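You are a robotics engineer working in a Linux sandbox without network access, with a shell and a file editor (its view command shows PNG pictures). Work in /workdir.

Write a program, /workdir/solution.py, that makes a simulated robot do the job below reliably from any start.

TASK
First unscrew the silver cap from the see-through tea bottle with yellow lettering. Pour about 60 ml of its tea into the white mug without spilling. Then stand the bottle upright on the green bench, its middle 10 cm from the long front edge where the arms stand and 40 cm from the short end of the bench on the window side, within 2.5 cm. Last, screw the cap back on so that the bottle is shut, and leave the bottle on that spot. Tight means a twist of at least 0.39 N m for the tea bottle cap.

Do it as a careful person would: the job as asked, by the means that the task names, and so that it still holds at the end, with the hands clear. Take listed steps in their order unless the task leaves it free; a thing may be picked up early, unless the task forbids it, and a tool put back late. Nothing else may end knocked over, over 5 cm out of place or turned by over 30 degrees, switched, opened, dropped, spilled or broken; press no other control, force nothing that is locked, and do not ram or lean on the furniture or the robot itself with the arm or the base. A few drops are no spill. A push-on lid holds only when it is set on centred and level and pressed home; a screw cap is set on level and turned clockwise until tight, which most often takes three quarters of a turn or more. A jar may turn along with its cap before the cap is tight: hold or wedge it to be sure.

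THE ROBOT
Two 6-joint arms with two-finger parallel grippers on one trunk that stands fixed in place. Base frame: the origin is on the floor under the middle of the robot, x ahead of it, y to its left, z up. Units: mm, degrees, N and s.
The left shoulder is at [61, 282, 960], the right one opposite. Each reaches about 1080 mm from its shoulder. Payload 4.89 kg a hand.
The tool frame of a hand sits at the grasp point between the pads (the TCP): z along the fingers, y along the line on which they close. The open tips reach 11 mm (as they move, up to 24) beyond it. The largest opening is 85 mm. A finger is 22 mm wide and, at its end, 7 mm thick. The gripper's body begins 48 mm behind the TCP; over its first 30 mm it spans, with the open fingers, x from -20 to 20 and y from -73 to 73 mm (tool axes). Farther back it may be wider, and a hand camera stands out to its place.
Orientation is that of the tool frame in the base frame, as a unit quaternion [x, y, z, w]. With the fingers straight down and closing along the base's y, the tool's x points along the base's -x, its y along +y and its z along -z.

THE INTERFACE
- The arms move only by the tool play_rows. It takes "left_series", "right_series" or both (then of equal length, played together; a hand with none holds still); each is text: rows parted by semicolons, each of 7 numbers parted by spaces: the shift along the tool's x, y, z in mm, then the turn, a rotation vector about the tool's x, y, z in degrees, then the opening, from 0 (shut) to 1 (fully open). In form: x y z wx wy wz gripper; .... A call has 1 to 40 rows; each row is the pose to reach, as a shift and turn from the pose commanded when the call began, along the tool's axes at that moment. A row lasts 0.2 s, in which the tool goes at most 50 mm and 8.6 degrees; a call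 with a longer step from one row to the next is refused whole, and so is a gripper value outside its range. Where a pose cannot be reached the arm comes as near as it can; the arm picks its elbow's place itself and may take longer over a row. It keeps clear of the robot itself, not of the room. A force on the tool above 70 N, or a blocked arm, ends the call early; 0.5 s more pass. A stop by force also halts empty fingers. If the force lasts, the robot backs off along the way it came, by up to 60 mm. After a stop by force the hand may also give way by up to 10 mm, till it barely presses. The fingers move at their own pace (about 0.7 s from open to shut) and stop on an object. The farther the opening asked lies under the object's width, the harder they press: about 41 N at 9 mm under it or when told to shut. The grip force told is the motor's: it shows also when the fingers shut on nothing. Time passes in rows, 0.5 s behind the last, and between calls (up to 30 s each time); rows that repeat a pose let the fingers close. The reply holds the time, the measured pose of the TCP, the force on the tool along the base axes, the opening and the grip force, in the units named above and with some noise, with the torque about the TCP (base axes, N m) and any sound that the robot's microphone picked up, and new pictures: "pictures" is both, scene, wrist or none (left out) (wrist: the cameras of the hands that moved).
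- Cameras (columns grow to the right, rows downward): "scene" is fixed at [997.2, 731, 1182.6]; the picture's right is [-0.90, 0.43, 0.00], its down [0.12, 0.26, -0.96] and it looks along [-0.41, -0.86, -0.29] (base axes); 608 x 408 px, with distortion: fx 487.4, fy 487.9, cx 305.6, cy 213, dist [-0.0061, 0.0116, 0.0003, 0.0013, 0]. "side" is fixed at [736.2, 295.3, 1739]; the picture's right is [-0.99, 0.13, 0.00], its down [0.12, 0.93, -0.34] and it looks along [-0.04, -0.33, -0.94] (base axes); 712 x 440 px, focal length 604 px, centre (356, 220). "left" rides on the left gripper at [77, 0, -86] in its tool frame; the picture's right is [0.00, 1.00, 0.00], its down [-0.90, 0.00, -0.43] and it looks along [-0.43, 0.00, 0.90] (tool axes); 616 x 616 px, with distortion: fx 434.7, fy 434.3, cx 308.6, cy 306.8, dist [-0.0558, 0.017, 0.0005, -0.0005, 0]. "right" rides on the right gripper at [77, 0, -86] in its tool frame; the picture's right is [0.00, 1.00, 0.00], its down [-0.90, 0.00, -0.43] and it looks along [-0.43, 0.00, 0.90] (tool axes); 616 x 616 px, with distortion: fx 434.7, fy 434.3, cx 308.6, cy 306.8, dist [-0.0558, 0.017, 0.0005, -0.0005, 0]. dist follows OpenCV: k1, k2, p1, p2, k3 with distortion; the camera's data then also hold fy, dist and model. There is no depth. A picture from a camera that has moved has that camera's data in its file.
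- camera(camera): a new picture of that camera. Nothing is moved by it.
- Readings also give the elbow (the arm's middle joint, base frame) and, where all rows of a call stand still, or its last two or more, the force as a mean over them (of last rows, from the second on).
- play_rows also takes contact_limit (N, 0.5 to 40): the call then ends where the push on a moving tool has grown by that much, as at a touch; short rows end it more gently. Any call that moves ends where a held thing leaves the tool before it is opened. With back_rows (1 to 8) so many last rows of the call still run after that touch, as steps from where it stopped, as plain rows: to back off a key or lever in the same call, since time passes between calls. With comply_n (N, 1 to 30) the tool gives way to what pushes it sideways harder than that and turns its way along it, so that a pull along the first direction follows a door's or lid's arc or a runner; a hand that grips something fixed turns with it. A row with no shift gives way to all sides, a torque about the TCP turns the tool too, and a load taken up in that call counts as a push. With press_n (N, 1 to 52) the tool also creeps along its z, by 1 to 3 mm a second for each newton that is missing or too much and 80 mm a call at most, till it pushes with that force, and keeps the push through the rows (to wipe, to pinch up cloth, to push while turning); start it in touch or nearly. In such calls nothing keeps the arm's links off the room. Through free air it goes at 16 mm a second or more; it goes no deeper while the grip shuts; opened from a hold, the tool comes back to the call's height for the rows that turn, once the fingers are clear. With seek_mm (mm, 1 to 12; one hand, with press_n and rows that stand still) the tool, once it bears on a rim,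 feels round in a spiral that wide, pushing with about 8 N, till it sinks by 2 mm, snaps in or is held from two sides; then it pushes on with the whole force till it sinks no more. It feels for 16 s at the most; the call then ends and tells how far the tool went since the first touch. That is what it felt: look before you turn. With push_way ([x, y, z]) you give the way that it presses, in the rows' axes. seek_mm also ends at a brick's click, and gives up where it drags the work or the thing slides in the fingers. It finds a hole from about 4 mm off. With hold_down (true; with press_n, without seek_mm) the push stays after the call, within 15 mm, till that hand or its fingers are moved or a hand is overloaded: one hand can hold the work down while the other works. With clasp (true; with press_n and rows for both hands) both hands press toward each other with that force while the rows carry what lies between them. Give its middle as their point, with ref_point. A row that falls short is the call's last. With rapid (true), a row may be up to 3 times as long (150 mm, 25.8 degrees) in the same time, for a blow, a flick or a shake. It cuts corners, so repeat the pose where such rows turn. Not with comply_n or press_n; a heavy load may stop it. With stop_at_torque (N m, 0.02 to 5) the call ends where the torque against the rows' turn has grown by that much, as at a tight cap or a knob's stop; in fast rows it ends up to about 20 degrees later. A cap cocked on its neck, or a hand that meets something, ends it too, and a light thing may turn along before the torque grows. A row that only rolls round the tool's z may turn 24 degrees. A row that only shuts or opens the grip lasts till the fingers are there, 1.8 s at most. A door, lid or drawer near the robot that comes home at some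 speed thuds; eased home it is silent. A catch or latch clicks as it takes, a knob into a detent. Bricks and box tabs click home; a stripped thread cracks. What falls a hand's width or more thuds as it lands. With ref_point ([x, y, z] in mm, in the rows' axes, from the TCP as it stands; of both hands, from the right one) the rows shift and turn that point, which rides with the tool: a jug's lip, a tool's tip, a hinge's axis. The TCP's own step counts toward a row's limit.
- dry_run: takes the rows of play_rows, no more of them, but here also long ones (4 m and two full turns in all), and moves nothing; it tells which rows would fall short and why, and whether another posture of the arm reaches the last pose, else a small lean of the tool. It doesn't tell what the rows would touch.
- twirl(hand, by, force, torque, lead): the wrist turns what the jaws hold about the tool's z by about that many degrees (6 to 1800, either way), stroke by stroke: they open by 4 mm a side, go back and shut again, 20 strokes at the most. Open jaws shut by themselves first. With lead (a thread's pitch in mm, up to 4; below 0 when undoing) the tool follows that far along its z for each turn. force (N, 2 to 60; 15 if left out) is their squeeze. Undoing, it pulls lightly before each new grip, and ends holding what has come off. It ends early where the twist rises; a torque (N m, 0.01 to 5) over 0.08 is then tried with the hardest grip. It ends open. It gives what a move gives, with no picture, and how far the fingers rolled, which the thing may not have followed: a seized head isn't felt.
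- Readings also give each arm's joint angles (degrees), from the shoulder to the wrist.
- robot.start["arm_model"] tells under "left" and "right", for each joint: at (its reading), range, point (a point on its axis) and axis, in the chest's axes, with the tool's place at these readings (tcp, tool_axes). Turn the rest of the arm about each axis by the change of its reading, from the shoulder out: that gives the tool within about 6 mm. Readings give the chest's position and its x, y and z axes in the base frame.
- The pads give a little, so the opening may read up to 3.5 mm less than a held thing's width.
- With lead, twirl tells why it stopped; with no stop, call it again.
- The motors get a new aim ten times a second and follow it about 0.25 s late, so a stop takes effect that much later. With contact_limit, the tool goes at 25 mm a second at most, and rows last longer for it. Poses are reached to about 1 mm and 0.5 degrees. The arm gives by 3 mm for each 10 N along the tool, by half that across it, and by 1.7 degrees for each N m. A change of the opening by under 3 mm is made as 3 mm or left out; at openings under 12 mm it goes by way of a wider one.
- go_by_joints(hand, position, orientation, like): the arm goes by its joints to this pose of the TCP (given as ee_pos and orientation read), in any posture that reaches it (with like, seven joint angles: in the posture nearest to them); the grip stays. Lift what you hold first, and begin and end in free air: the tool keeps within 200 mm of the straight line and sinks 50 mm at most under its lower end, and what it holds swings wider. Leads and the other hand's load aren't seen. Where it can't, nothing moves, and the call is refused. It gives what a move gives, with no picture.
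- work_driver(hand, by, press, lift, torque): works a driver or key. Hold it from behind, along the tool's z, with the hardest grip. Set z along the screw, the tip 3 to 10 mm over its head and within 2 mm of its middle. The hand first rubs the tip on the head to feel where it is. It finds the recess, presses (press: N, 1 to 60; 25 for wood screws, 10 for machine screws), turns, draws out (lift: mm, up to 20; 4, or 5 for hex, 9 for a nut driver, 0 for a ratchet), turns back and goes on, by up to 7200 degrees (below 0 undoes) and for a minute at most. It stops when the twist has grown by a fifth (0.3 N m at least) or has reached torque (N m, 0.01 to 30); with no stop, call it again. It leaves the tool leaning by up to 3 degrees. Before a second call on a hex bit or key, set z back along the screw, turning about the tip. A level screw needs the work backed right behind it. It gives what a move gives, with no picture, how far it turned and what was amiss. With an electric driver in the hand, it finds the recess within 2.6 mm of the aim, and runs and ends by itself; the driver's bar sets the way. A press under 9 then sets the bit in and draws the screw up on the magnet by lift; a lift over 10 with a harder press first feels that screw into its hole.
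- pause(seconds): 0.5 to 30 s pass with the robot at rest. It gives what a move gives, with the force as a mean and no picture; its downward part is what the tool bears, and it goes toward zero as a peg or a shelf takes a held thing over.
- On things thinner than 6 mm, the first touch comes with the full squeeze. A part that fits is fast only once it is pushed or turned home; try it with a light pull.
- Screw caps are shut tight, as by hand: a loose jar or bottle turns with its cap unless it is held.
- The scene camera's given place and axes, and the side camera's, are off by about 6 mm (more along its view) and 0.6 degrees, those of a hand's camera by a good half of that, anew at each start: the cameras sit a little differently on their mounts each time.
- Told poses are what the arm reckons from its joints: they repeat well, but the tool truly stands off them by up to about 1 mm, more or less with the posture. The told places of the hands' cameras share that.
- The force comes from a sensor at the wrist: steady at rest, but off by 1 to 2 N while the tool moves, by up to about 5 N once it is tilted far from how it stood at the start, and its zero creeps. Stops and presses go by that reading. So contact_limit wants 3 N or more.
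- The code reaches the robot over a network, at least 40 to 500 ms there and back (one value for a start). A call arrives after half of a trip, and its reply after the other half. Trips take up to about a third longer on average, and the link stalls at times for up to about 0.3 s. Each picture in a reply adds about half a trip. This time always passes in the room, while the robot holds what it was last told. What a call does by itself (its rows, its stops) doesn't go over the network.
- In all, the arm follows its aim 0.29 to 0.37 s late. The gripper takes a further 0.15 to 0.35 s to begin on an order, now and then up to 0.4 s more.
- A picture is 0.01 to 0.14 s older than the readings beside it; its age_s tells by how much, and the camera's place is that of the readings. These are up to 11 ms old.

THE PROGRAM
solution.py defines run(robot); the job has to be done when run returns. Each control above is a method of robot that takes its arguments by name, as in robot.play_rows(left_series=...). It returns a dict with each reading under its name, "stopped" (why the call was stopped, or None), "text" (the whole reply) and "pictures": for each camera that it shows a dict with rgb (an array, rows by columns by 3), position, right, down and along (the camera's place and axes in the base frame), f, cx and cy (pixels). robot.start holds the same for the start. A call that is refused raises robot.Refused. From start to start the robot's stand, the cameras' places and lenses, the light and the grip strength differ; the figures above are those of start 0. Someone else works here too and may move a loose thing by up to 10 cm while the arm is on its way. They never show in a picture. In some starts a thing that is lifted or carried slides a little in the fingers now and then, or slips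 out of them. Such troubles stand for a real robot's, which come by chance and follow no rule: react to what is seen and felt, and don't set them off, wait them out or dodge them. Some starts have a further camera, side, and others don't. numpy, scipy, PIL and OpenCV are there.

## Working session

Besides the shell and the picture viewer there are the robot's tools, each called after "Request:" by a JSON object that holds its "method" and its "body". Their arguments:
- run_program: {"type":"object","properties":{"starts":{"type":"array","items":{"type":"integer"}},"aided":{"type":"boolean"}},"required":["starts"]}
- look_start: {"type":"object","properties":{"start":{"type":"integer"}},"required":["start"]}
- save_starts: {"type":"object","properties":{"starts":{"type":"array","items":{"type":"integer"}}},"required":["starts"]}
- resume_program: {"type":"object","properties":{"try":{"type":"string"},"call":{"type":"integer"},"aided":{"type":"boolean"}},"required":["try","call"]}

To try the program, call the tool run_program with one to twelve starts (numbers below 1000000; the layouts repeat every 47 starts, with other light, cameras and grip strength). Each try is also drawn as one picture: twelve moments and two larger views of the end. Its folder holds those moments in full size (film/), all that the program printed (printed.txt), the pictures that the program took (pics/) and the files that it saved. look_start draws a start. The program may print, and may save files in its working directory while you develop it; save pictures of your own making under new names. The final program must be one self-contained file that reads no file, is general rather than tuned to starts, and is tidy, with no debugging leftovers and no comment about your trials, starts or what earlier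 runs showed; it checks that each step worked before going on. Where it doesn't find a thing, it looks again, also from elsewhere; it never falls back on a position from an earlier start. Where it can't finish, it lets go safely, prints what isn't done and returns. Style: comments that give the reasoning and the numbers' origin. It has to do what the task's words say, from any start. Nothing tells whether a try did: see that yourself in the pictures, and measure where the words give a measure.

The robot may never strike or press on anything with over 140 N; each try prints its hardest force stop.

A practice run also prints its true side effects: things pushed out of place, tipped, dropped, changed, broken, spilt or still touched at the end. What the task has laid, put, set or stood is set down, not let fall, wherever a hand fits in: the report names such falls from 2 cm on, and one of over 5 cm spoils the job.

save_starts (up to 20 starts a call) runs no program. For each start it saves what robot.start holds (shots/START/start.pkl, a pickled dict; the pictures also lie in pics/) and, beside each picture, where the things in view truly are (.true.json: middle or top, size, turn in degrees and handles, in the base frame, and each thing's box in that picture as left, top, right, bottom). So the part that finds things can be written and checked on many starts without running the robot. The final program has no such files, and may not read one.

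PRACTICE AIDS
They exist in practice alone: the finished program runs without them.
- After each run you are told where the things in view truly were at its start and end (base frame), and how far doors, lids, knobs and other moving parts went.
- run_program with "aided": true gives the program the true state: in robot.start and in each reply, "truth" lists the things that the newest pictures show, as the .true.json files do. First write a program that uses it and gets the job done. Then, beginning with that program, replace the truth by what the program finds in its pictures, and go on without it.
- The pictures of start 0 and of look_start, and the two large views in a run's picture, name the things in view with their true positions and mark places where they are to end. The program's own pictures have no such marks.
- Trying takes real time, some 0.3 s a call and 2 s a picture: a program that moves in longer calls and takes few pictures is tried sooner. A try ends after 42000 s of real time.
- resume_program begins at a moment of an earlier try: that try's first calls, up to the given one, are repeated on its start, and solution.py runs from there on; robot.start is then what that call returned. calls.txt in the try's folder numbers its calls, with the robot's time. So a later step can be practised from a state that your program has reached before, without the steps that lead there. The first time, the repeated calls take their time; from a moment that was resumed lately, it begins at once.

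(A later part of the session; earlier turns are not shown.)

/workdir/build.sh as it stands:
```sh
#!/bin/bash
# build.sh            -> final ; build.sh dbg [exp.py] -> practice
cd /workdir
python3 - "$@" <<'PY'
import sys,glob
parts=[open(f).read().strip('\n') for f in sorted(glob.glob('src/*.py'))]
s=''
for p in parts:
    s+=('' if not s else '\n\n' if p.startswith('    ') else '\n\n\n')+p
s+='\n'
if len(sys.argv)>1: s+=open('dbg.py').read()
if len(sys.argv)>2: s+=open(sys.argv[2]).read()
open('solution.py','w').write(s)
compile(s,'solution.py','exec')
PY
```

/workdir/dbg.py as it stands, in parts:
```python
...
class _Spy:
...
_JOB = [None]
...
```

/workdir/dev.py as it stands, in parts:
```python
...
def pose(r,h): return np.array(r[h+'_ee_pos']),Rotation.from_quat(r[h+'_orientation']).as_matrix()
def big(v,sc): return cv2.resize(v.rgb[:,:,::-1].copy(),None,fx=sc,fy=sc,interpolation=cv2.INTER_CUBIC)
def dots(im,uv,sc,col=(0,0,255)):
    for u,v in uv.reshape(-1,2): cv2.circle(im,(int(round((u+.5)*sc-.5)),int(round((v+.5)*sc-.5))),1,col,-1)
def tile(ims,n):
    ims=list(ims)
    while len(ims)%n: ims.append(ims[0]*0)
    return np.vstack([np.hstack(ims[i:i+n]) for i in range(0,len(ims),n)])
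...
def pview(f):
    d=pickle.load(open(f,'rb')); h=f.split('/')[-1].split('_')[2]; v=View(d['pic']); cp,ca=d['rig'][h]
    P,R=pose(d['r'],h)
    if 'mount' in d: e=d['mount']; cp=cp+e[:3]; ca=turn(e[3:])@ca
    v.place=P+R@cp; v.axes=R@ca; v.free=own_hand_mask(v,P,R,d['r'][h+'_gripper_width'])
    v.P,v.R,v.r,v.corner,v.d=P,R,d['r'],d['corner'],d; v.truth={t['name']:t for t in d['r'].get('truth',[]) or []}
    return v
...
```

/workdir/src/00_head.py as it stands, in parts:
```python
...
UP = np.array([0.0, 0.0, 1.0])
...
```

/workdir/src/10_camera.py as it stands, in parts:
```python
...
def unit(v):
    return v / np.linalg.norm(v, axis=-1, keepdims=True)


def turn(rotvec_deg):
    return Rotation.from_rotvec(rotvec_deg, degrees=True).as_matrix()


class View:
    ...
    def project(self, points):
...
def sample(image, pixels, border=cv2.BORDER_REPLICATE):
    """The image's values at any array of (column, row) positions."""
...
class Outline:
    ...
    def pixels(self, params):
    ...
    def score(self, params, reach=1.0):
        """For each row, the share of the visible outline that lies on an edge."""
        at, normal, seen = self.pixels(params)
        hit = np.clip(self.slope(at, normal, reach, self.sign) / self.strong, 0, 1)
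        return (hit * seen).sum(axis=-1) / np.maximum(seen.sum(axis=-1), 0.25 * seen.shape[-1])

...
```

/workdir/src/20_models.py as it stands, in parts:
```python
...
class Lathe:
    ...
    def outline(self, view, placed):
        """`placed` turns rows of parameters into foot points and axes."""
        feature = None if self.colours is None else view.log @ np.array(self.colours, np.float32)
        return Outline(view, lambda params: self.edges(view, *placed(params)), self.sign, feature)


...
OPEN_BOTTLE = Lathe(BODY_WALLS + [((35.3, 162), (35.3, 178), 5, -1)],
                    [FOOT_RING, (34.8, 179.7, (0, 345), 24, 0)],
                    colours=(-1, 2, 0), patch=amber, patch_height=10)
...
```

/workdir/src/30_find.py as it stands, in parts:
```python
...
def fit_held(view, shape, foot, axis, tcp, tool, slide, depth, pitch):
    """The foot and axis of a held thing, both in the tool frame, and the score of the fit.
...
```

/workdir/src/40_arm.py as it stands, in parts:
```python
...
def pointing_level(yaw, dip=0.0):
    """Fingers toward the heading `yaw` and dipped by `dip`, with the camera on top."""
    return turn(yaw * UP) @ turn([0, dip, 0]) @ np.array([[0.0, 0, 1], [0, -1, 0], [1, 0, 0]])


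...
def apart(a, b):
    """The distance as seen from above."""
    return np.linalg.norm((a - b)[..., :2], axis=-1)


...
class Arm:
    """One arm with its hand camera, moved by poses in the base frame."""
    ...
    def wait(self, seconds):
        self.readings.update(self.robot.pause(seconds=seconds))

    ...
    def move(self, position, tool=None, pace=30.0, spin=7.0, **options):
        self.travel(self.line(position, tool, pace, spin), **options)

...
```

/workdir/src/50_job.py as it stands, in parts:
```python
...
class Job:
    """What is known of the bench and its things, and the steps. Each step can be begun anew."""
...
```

View /workdir/v/a.png

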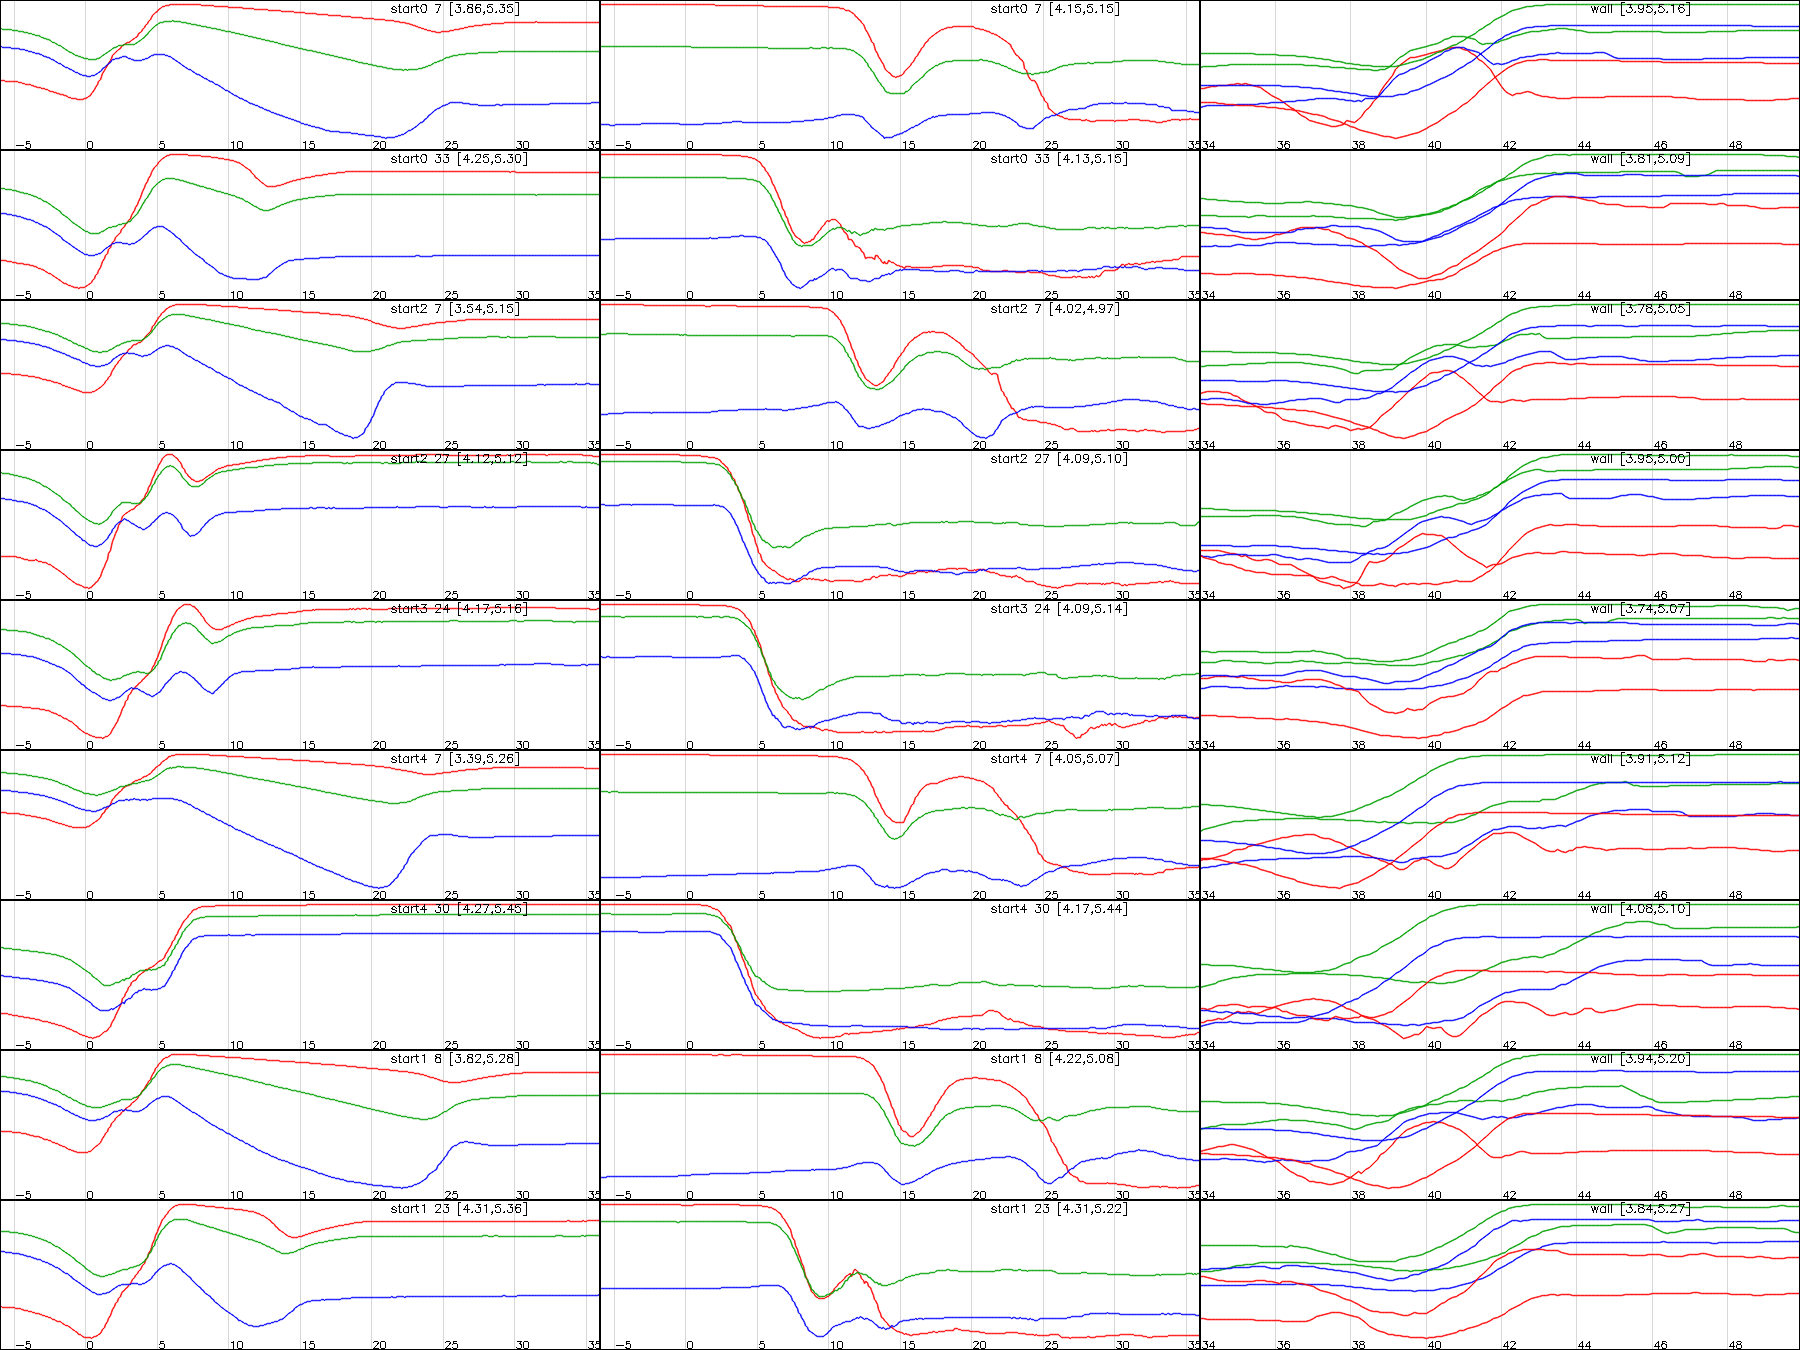

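```bash
cd /workdir; cat > xh.py <<'E'
def resumed(robot, lo=1, ro=0):
    robot=_Spy(robot); rd=dict(robot.start)
    def mk(h,o):
        a=Arm.__new__(Arm); a.robot=robot; a.hand=h; a.opening=o; a.readings=rd; return a
    j=Job.__new__(Job); j.robot=robot; j.readings=rd; j.left=L=mk('left',lo); j.right=R=mk('right',ro); _JOB[0]=j; j.shape=OPEN_BOTTLE
    return j,L,R,robot
E
cat xh.py > x4.py; cat >> x4.py <<'E'
def run(robot):
    j,L,R,robot=resumed(robot)
    p=np.array([480.,-200,1000]); R.move(p,pointing_level(15))
    R.move(p,pointing_level(15)@turn([0,0,-125]),spin=4); R.wait(6)
E
./build.sh dbg x4.py; for s in 2 4; do grep -A1 lift_bottle runs/018_start$s/printed.txt | head -1; done; sed -n 60,68p runs/018_start2/calls.txt; sed -n 70,78p runs/018_start4/calls.txt
```

```text
> lift_bottle 108.1 call 61
> lift_bottle 115.8 call 71
60 108.1 s pause
61 108.3 s camera
62 110.9 s play_rows
63 112.8 s play_rows
64 115.4 s play_rows
65 119.6 s play_rows
66 122.4 s play_rows
67 123.6 s pause
68 123.7 s camera
70 115.8 s pause
71 115.8 s camera
72 118.2 s play_rows
73 120.0 s play_rows
74 122.5 s play_rows
75 126.7 s play_rows
76 129.4 s play_rows
77 130.5 s pause
78 130.6 s camera
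```

Request:
{"method": "resume_program", "body": {"try": "018_start0", "call": 115}}

```text
start 0: the program ran to its end; ended at 216 s after 3 calls; force stops 0; side effects: bottle tipped; spilled 45 ml or g; bottle is still touched; something was spilt; picture: runs/019_start0/film.png
truly, at the start (base frame, mm): tea bottle middle [740.0, 30.0, 850.0], turned -90.0 degrees; mug middle [890.0, -118.0, 807.0], turned -90.0 degrees; right bench end top [780.0, 90.0, 760.0], turned -90.0 degrees; tea bottle cap middle [740.0, 30.0, 933.0], turned -90.0 degrees; power bank middle [705.0, 320.0, 771.0], turned -98.0 degrees; microfibre cloth middle [779.0, -178.0, 763.0], its own corners [[720.0, -115.0, 765.0], [719.0, -231.0, 765.0], [834.0, -240.0, 763.0], [836.0, -123.0, 763.0]], 100% lying open; used blue glove middle [817.0, 420.0, 813.0]; earphone middle [743.0, 412.0, 767.0], turned -85.0 degrees
truly, at the end (base frame, mm): tea bottle middle [477.0, -206.0, 1004.0], turned 125.0 degrees; mug middle [890.0, -118.0, 807.0], turned -90.0 degrees; right bench end top [780.0, 90.0, 760.0], turned -90.0 degrees; microfibre cloth middle [779.0, -178.0, 763.0], its own corners [[720.0, -115.0, 765.0], [719.0, -231.0, 765.0], [834.0, -240.0, 763.0], [836.0, -123.0, 763.0]], 100% lying open; parts scale tare button middle [934.0, 5.0, 779.0], slid to -0.0 (shut 0.0, open 2.0); tea bottle cap middle [857.0, 186.0, 769.0], turned -37.0 degrees
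truly, parts that move: parts scale tare button slides from 0 (shut) to 2 (open) mm: -0 at the start, -0 to -0 on the way, -0 at the end; third left parts cabinet drawer slides from 0 (shut) to 125 (open) mm: 0 at the start, 0 to 0 on the way, 0 at the end; bottom left parts cabinet drawer slides from 0 (shut) to 125 (open) mm: 0 at the start, 0 to 0 on the way, 0 at the end; second right parts cabinet drawer slides from 0 (shut) to 125 (open) mm: 0 at the start, 0 to 0 on the way, 0 at the end; third right parts cabinet drawer slides from 0 (shut) to 125 (open) mm: 0 at the start, 0 to 0 on the way, 0 at the end; third third parts cabinet drawer slides from 0 (shut) to 125 (open) mm: 0 at the start, 0 to 0 on the way, 0 at the end; bottom right parts cabinet drawer slides from 0 (shut) to 125 (open) mm: 0 at the start, 0 to 0 on the way, 0 at the end; bottom third parts cabinet drawer slides from 0 (shut) to 125 (open) mm: 0 at the start, 0 to 0 on the way, 0 at the end
```

Request:
{"method": "resume_program", "body": {"try": "018_start2", "call": 85}}

```text
start 2: the program ran to its end; ended at 188 s after 3 calls; force stops 0; side effects: bottle tipped; spilled 17 ml or g; bottle is still touched; something was spilt; picture: runs/020_start2/film.png
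truly, at the start (base frame, mm): tea bottle middle [740.0, 80.0, 850.0], turned -90.0 degrees; mug middle [890.0, -68.0, 807.0], turned -90.0 degrees; right bench end top [780.0, 140.0, 760.0], turned -90.0 degrees; power bank middle [705.0, 370.0, 771.0], turned -98.0 degrees; tea bottle cap middle [740.0, 80.0, 933.0], turned -90.0 degrees; earphone middle [743.0, 462.0, 767.0], turned -85.0 degrees; used blue glove middle [817.0, 470.0, 813.0]; teal scrap pail middle [814.0, 474.0, 813.0], turned -90.0 degrees; earphone cord middle [811.0, 362.0, 761.0]
truly, at the end (base frame, mm): tea bottle middle [479.0, -193.0, 996.0], turned 129.0 degrees; mug middle [890.0, -68.0, 807.0], turned -90.0 degrees; right bench end top [780.0, 140.0, 760.0], turned -90.0 degrees; microfibre cloth middle [779.0, -128.0, 763.0], its own corners [[720.0, -65.0, 765.0], [719.0, -181.0, 765.0], [834.0, -190.0, 763.0], [836.0, -73.0, 763.0]], 100% lying open; parts scale tare button middle [934.0, 55.0, 779.0], slid to -0.0 (shut 0.0, open 2.0); tea bottle cap middle [857.0, 237.0, 769.0], turned -40.0 degrees
truly, parts that move: parts scale tare button slides from 0 (shut) to 2 (open) mm: -0 at the start, -0 to -0 on the way, -0 at the end; bottom left parts cabinet drawer slides from 0 (shut) to 125 (open) mm: 0 at the start, 0 to 0 on the way, 0 at the end; third third parts cabinet drawer slides from 0 (shut) to 125 (open) mm: 0 at the start, 0 to 0 on the way, 0 at the end; bottom right parts cabinet drawer slides from 0 (shut) to 125 (open) mm: 0 at the start, 0 to 0 on the way, 0 at the end; bottom third parts cabinet drawer slides from 0 (shut) to 125 (open) mm: 0 at the start, 0 to 0 on the way, 0 at the end; bottom second parts cabinet drawer slides from 0 (shut) to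 125 (open) mm: 0 at the start, 0 to 0 on the way, 0 at the end
```

Request:
{"method": "resume_program", "body": {"try": "018_start2", "call": 64}}

```text
start 2: the program ran to its end; ended at 133 s after 3 calls; force stops 0; side effects: bottle tipped; spilled 87 ml or g; bottle is still touched; something was spilt; picture: runs/021_start2/film.png
truly, at the start (base frame, mm): tea bottle middle [740.0, 80.0, 850.0], turned -90.0 degrees; mug middle [890.0, -68.0, 807.0], turned -90.0 degrees; right bench end top [780.0, 140.0, 760.0], turned -90.0 degrees; power bank middle [705.0, 370.0, 771.0], turned -98.0 degrees; tea bottle cap middle [740.0, 80.0, 933.0], turned -90.0 degrees; earphone middle [743.0, 462.0, 767.0], turned -85.0 degrees; used blue glove middle [817.0, 470.0, 813.0]; teal scrap pail middle [814.0, 474.0, 813.0], turned -90.0 degrees; earphone cord middle [811.0, 362.0, 761.0]
truly, at the end (base frame, mm): tea bottle middle [479.0, -193.0, 996.0], turned 129.0 degrees; mug middle [890.0, -68.0, 807.0], turned -90.0 degrees; right bench end top [780.0, 140.0, 760.0], turned -90.0 degrees; microfibre cloth middle [779.0, -128.0, 763.0], its own corners [[720.0, -65.0, 765.0], [719.0, -181.0, 765.0], [834.0, -190.0, 763.0], [836.0, -73.0, 763.0]], 100% lying open; power bank middle [705.0, 370.0, 771.0], turned -98.0 degrees; used blue glove middle [817.0, 470.0, 813.0]; teal scrap pail middle [814.0, 474.0, 813.0], turned -90.0 degrees; earphone cord middle [811.0, 362.0, 761.0]; earphone middle [743.0, 462.0, 767.0], turned -85.0 degrees; tea bottle cap middle [857.0, 237.0, 769.0], turned -40.0 degrees
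truly, parts that move: parts scale tare button slides from 0 (shut) to 2 (open) mm: -0 at the start, -0 to -0 on the way, -0 at the end; bottom left parts cabinet drawer slides from 0 (shut) to 125 (open) mm: 0 at the start, 0 to 0 on the way, 0 at the end
```

```bash
cd /workdir; cat > t25.py <<'E'
from dev import *
def band(v,foot,span=45):
    front=unit((v.place-foot)*[1,1,0])
    ring=foot+40*turn(np.linspace(-span,span,61)[:,None]*UP)@front
    hs=np.arange(-4,60,0.05)
    px=v.project(ring+hs[:,None,None]*UP)
    p=np.median(sample(v.log,px),axis=1); free=sample(v.free,px,cv2.BORDER_CONSTANT).mean()
    from scipy.ndimage import gaussian_filter1d as G
    sl=G(p,8,axis=0,order=1)/0.05
    g=p[:,1]; peak=np.argmax(np.where(hs<11,g,0))
    # floor: steepest rise of green just below the peak
    m=(hs<hs[peak])&(hs>hs[peak]-3.5); fl=hs[m][sl[m,1].argmax()]
    m=hs>fl+1.5
    c=sl[:,2]-sl[:,0]
    s1=hs[m][c[m].argmax()]; s2=hs[m][sl[m,2].argmax()]
    return fl,s1-fl,c[m].max(),s2-fl,free
for run in ['015_start1']+[f'018_start{s}' for s in (0,2,3,4)]:
  for f in sorted(glob.glob(f'runs/{run}/p_*right_approach*.pkl')+glob.glob(f'runs/{run}/p_*right_grip_b*.pkl'))[:22]:
    v=pview(f); foot=np.array(v.truth['tea bottle']['centre'])-90*UP
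    gap=apart(foot,v.P)
    if gap<50: continue
    print(run,f.split('/')[-1][2:4],'gap %3.0f'%gap,np.array(band(v,foot)))
E
python3 t25.py
```

```text
015_start1 07 gap 215 [ 4.75 20.3   0.3  20.45  1.  ]
015_start1 08 gap 157 [ 4.55 20.3   0.24 20.45  1.  ]
015_start1 09 gap 109 [ 4.8 20.1  0.2 20.2  1. ]
015_start1 10 gap  60 [ 4.45 20.4   0.16 21.2   1.  ]
015_start1 22 gap 224 [4.8  9.   0.18 9.25 1.  ]
015_start1 23 gap 157 [ 4.85 39.7   0.17  9.55  1.  ]
015_start1 24 gap 109 [ 5.15 47.5   0.25  9.35  1.  ]
015_start1 25 gap  59 [4.7  8.55 0.13 9.2  1.  ]
018_start0 06 gap 219 [ 4.35 19.55  0.21 19.7   1.  ]
018_start0 07 gap 158 [ 4.4  51.85  0.18 19.5   1.  ]
018_start0 08 gap 100 [ 4.55 53.35  0.17 19.9   1.  ]
018_start0 09 gap 220 [ 4.5  19.15  0.23 19.45  1.  ]
018_start0 10 gap 158 [ 4.7  51.95  0.22 19.3   1.  ]
018_start0 11 gap 101 [ 4.85 53.2   0.17 19.9   1.  ]
018_start0 12 gap 220 [ 4.2  19.6   0.23 19.75  1.  ]
018_start0 13 gap 159 [ 4.6 51.6  0.2 19.6  1. ]
018_start0 14 gap 100 [ 4.6  53.45  0.17 20.    1.  ]
018_start0 15 gap 220 [ 4.15 19.35  0.23 19.5   1.  ]
018_start0 16 gap 158 [ 4.6  51.7   0.19 19.45  1.  ]
018_start0 17 gap 109 [ 4.85 19.05  0.15 19.85  1.  ]
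018_start0 18 gap  60 [ 4.2  19.2   0.13 20.5   1.  ]
018_start0 32 gap 222 [4.25 8.3  0.15 8.8  1.  ]
018_start0 33 gap 157 [ 4.1  40.65  0.19  9.05  1.  ]
018_start0 34 gap 108 [ 4.5  47.75  0.25  8.75  1.  ]
018_start0 35 gap  59 [3.85 8.3  0.13 8.75 1.  ]
018_start2 06 gap 218 [ 4.4  15.5   0.38 15.6   1.  ]
018_start2 07 gap 157 [ 4.8  15.45  0.4  15.45  1.  ]
018_start2 08 gap 110 [ 5.   15.3   0.23 15.3   1.  ]
018_start2 09 gap  59 [ 4.55 15.4   0.16 50.05  1.  ]
018_start2 26 gap 226 [ 4.75 33.65  0.18  3.95  1.  ]
018_start2 27 gap 158 [ 4.75 39.25  0.35  3.55  1.  ]
018_start2 28 gap 111 [ 4.45 47.55  0.36  3.5   1.  ]
018_start2 29 gap  59 [ 7.85 50.25  0.21 50.3   1.  ]
018_start2 35 gap 221 [ 4.65 34.55  0.15  4.25  1.  ]
018_start2 36 gap 159 [ 4.95 38.8   0.28  3.7   1.  ]
018_start2 37 gap 108 [ 8.75 43.95  0.24 41.2   1.  ]
018_start2 38 gap  59 [ 9.1  49.4   0.25 49.4   1.  ]
018_start3 06 gap 215 [ 5.55 15.05  0.35 15.15  1.  ]
018_start3 07 gap 158 [ 5.75 14.7   0.32 14.75  1.  ]
018_start3 08 gap 108 [ 5.65 14.65  0.27 14.55  1.  ]
018_start3 09 gap  60 [ 6.05 14.35  0.18 15.45  1.  ]
018_start3 23 gap 224 [ 5.75 32.15  0.15  4.45  1.  ]
018_start3 24 gap 157 [ 5.5  39.45  0.26  4.1   1.  ]
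018_start3 25 gap 109 [ 5.4  46.7   0.33  3.85  1.  ]
018_start3 26 gap  60 [ 5.65 53.4   0.28  3.9   1.  ]
018_start4 06 gap 219 [ 4.95 17.45  0.32 17.55  1.  ]
018_start4 07 gap 157 [ 5.1  17.3   0.34 17.25  1.  ]
018_start4 08 gap  99 [ 5.7  17.2   0.26 17.05  1.  ]
018_start4 09 gap 219 [ 4.55 17.75  0.39 17.8   1.  ]
018_start4 10 gap 158 [ 5.5  17.    0.37 17.    1.  ]
018_start4 11 gap  97 [ 5.35 17.15  0.27 16.9   1.  ]
018_start4 12 gap  52 [ 6.05 17.1   0.15 16.9   1.  ]
018_start4 29 gap 220 [ 7.5  29.9   0.11 44.75  1.  ]
018_start4 30 gap 157 [ 7.4  34.2   0.11 49.    1.  ]
018_start4 31 gap 107 [ 7.45 43.3   0.16  1.55  1.  ]
018_start4 32 gap  58 [ 8.   51.4   0.12  1.55  1.  ]
018_start4 41 gap 220 [ 7.   30.85  0.12  1.55  1.  ]
018_start4 42 gap 156 [ 6.45 35.05  0.13  1.55  1.  ]
018_start4 43 gap 107 [ 7.5  43.    0.15  1.55  1.  ]
018_start4 44 gap  58 [ 7.95 51.25  0.17 51.25  1.  ]
018_start4 53 gap 221 [ 7.1  30.05  0.15 48.55  1.  ]
018_start4 54 gap 157 [ 7.05 34.65  0.1   1.55  1.  ]
018_start4 55 gap 108 [ 7.45 42.55  0.19  2.55  1.  ]
018_start4 56 gap  60 [ 7.3  51.7   0.45 51.05  1.  ]
```

```bash
cd /workdir; cat > t25.py <<'E'
from dev import *
from scipy.ndimage import gaussian_filter1d as G
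def band(v,foot,span=45):
    front=unit((v.place-foot)*[1,1,0])
    ring=foot+40*turn(np.linspace(-span,span,61)[:,None]*UP)@front
    hs=np.arange(-4,60,0.05)
    px=v.project(ring+hs[:,None,None]*UP)
    p=np.median(sample(v.smooth,px),axis=1)
    sl=G(p,8,axis=0,order=1)/0.05
    g=p[:,1]; peak=np.argmax(np.where(hs<11,g,0))
    m=(hs<hs[peak])&(hs>hs[peak]-3.5); fl=hs[m][sl[m,1].argmax()]
    b=sl[:,2]/(p[:,2]+20)
    pk=[i for i in range(1,len(hs)-1) if hs[i]>hs[peak] and b[i]>0.012 and sl[i,2]==sl[max(0,i-20):i+20,2].max()]
    return '%.2f'%fl,[('%.2f'%(hs[i]-fl),'%.3f'%b[i]) for i in pk[:3]]
for run in ['015_start1']+[f'018_start{s}' for s in (0,2,3,4)]:
  for f in sorted(glob.glob(f'runs/{run}/p_*right_approach*.pkl')+glob.glob(f'runs/{run}/p_*right_grip_b*.pkl'))[:18]:
    v=pview(f); foot=np.array(v.truth['tea bottle']['centre'])-90*UP
    gap=apart(foot,v.P)
    if gap<90: continue
    print(run,f.split('/')[-1][2:4],'gap %3.0f'%gap,*band(v,foot))
E
python3 t25.py
```

```text
015_start1 07 gap 215 4.85 [('20.60', '0.295'), ('36.70', '0.014'), ('40.75', '0.012')]
015_start1 08 gap 157 4.65 [('20.45', '0.194'), ('31.20', '0.012'), ('49.45', '0.031')]
015_start1 09 gap 109 4.90 [('20.20', '0.097'), ('49.80', '0.023'), ('53.90', '0.014')]
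015_start1 22 gap 224 4.85 [('9.30', '0.127'), ('43.80', '0.022'), ('53.90', '0.027')]
015_start1 23 gap 157 4.90 [('9.50', '0.087'), ('46.55', '0.029'), ('51.60', '0.045')]
015_start1 24 gap 109 5.20 [('9.30', '0.087'), ('54.10', '0.022')]
018_start0 06 gap 219 4.40 [('19.80', '0.214'), ('35.35', '0.014'), ('44.70', '0.015')]
018_start0 07 gap 158 4.45 [('19.55', '0.133'), ('50.20', '0.050')]
018_start0 08 gap 100 4.65 [('19.80', '0.075'), ('50.10', '0.017')]
018_start0 09 gap 220 4.55 [('19.60', '0.225'), ('36.95', '0.015'), ('44.55', '0.013')]
018_start0 10 gap 158 4.75 [('19.55', '0.123'), ('40.90', '0.013'), ('50.20', '0.038')]
018_start0 11 gap 101 4.90 [('19.85', '0.070'), ('49.30', '0.016'), ('53.00', '0.014')]
018_start0 12 gap 220 4.25 [('19.90', '0.223'), ('36.70', '0.015'), ('44.75', '0.013')]
018_start0 13 gap 159 4.60 [('19.70', '0.136'), ('50.10', '0.034')]
018_start0 14 gap 100 4.65 [('17.90', '0.038'), ('19.95', '0.087'), ('50.75', '0.014')]
018_start0 15 gap 220 4.20 [('19.70', '0.217'), ('37.30', '0.014'), ('53.40', '0.013')]
018_start0 16 gap 158 4.65 [('19.60', '0.137'), ('50.20', '0.042')]
018_start0 17 gap 109 4.90 [('19.80', '0.073'), ('51.55', '0.012'), ('53.75', '0.015')]
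018_start0 32 gap 222 4.30 [('8.90', '0.101'), ('42.25', '0.025')]
018_start0 33 gap 157 4.20 [('8.95', '0.083'), ('46.65', '0.026'), ('52.45', '0.045')]
018_start0 34 gap 108 4.60 [('8.65', '0.087')]
018_start2 06 gap 218 4.45 [('15.90', '0.342'), ('41.95', '0.019')]
018_start2 07 gap 157 4.85 [('15.55', '0.328'), ('43.80', '0.015'), ('47.45', '0.026')]
018_start2 08 gap 110 5.10 [('15.25', '0.130'), ('49.95', '0.026'), ('52.65', '0.013')]
018_start2 26 gap 226 4.80 [('3.90', '0.052')]
018_start2 27 gap 158 4.80 [('3.55', '0.101')]
018_start2 28 gap 111 4.55 [('3.40', '0.158'), ('8.55', '0.014'), ('53.75', '0.016')]
018_start2 35 gap 221 4.75 [('4.20', '0.054')]
018_start2 36 gap 159 5.00 [('3.70', '0.089'), ('35.20', '0.017'), ('52.00', '0.030')]
018_start2 37 gap 108 8.80 [('41.20', '0.047')]
018_start3 06 gap 215 5.65 [('15.35', '0.315'), ('29.45', '0.013'), ('47.05', '0.027')]
018_start3 07 gap 158 5.80 [('14.85', '0.249'), ('21.95', '0.016'), ('49.85', '0.035')]
018_start3 08 gap 108 5.70 [('14.70', '0.164'), ('24.45', '0.013'), ('42.80', '0.021')]
018_start3 23 gap 224 5.85 [('4.40', '0.068'), ('37.65', '0.032'), ('42.25', '0.017')]
018_start3 24 gap 157 5.60 [('4.00', '0.091'), ('49.75', '0.020'), ('52.05', '0.063')]
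018_start3 25 gap 109 5.50 [('3.80', '0.160'), ('31.00', '0.013'), ('52.55', '0.027')]
018_start4 06 gap 219 5.00 [('18.45', '0.283'), ('43.20', '0.018'), ('50.85', '0.022')]
018_start4 07 gap 157 5.15 [('17.40', '0.295'), ('49.40', '0.034'), ('51.70', '0.021')]
018_start4 08 gap  99 5.75 [('17.10', '0.195'), ('49.90', '0.022')]
018_start4 09 gap 219 4.65 [('18.10', '0.343'), ('43.80', '0.024'), ('50.85', '0.014')]
018_start4 10 gap 158 5.50 [('17.15', '0.321'), ('50.50', '0.032')]
018_start4 11 gap  97 5.40 [('17.00', '0.200'), ('49.10', '0.012'), ('50.65', '0.015')]
018_start4 29 gap 220 7.50 [('38.45', '0.012'), ('44.75', '0.014')]
018_start4 30 gap 157 7.40 []
018_start4 31 gap 107 7.45 []
018_start4 41 gap 220 7.00 []
018_start4 42 gap 156 6.45 []
018_start4 43 gap 107 7.50 []
```

```bash
cd /workdir; cat > t26.py <<'E'
from dev import *
ims=[]
for r,n in (('018_start2',21),('018_start2',24),('018_start4',24),('018_start2',19),('018_start2',15),('018_start2',16)):
    v=pview(glob.glob(f'runs/{r}/p_{n:02d}_*')[0]); P,R=pose(v.r,'right')
    f,a,q=fit_held(v,OPEN_BOTTLE,np.array([-105.,0,0]),np.array([1.,0,0]),P,R,(36,3),(9,3),(24,3))
    mid=np.array(v.truth['tea bottle']['centre'])
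    im=big(v,3)
    o=OPEN_BOTTLE.outline(v,lambda p:(p[:,:3],p[:,3:]))
    for col,(ff,aa) in (((0,0,255),(P+R@f,R@a)),((255,255,0),(mid-90*R[:,0],R[:,0]))):
        at,nn,seen=o.pixels(np.r_[ff,aa]); dots(im,at[0][seen[0]],3,col); print(r,n,o.score(np.r_[ff,aa]))
    c=(v.project(mid)*3).astype(int); ims.append(cv2.copyMakeBorder(im,300,300,300,300,0)[c[1]:c[1]+640,c[0]:c[0]+600])
cv2.imwrite('v/a.png',tile(ims,3))
E
python3 t26.py
```

```text
018_start2 21 [0.71]
018_start2 21 [0.75]
018_start2 24 [0.78]
018_start2 24 [0.79]
018_start4 24 [0.65]
018_start4 24 [0.73]
018_start2 19 [0.73]
018_start2 19 [0.67]
018_start2 15 [0.64]
018_start2 15 [0.68]
018_start2 16 [0.68]
018_start2 16 [0.67]
```

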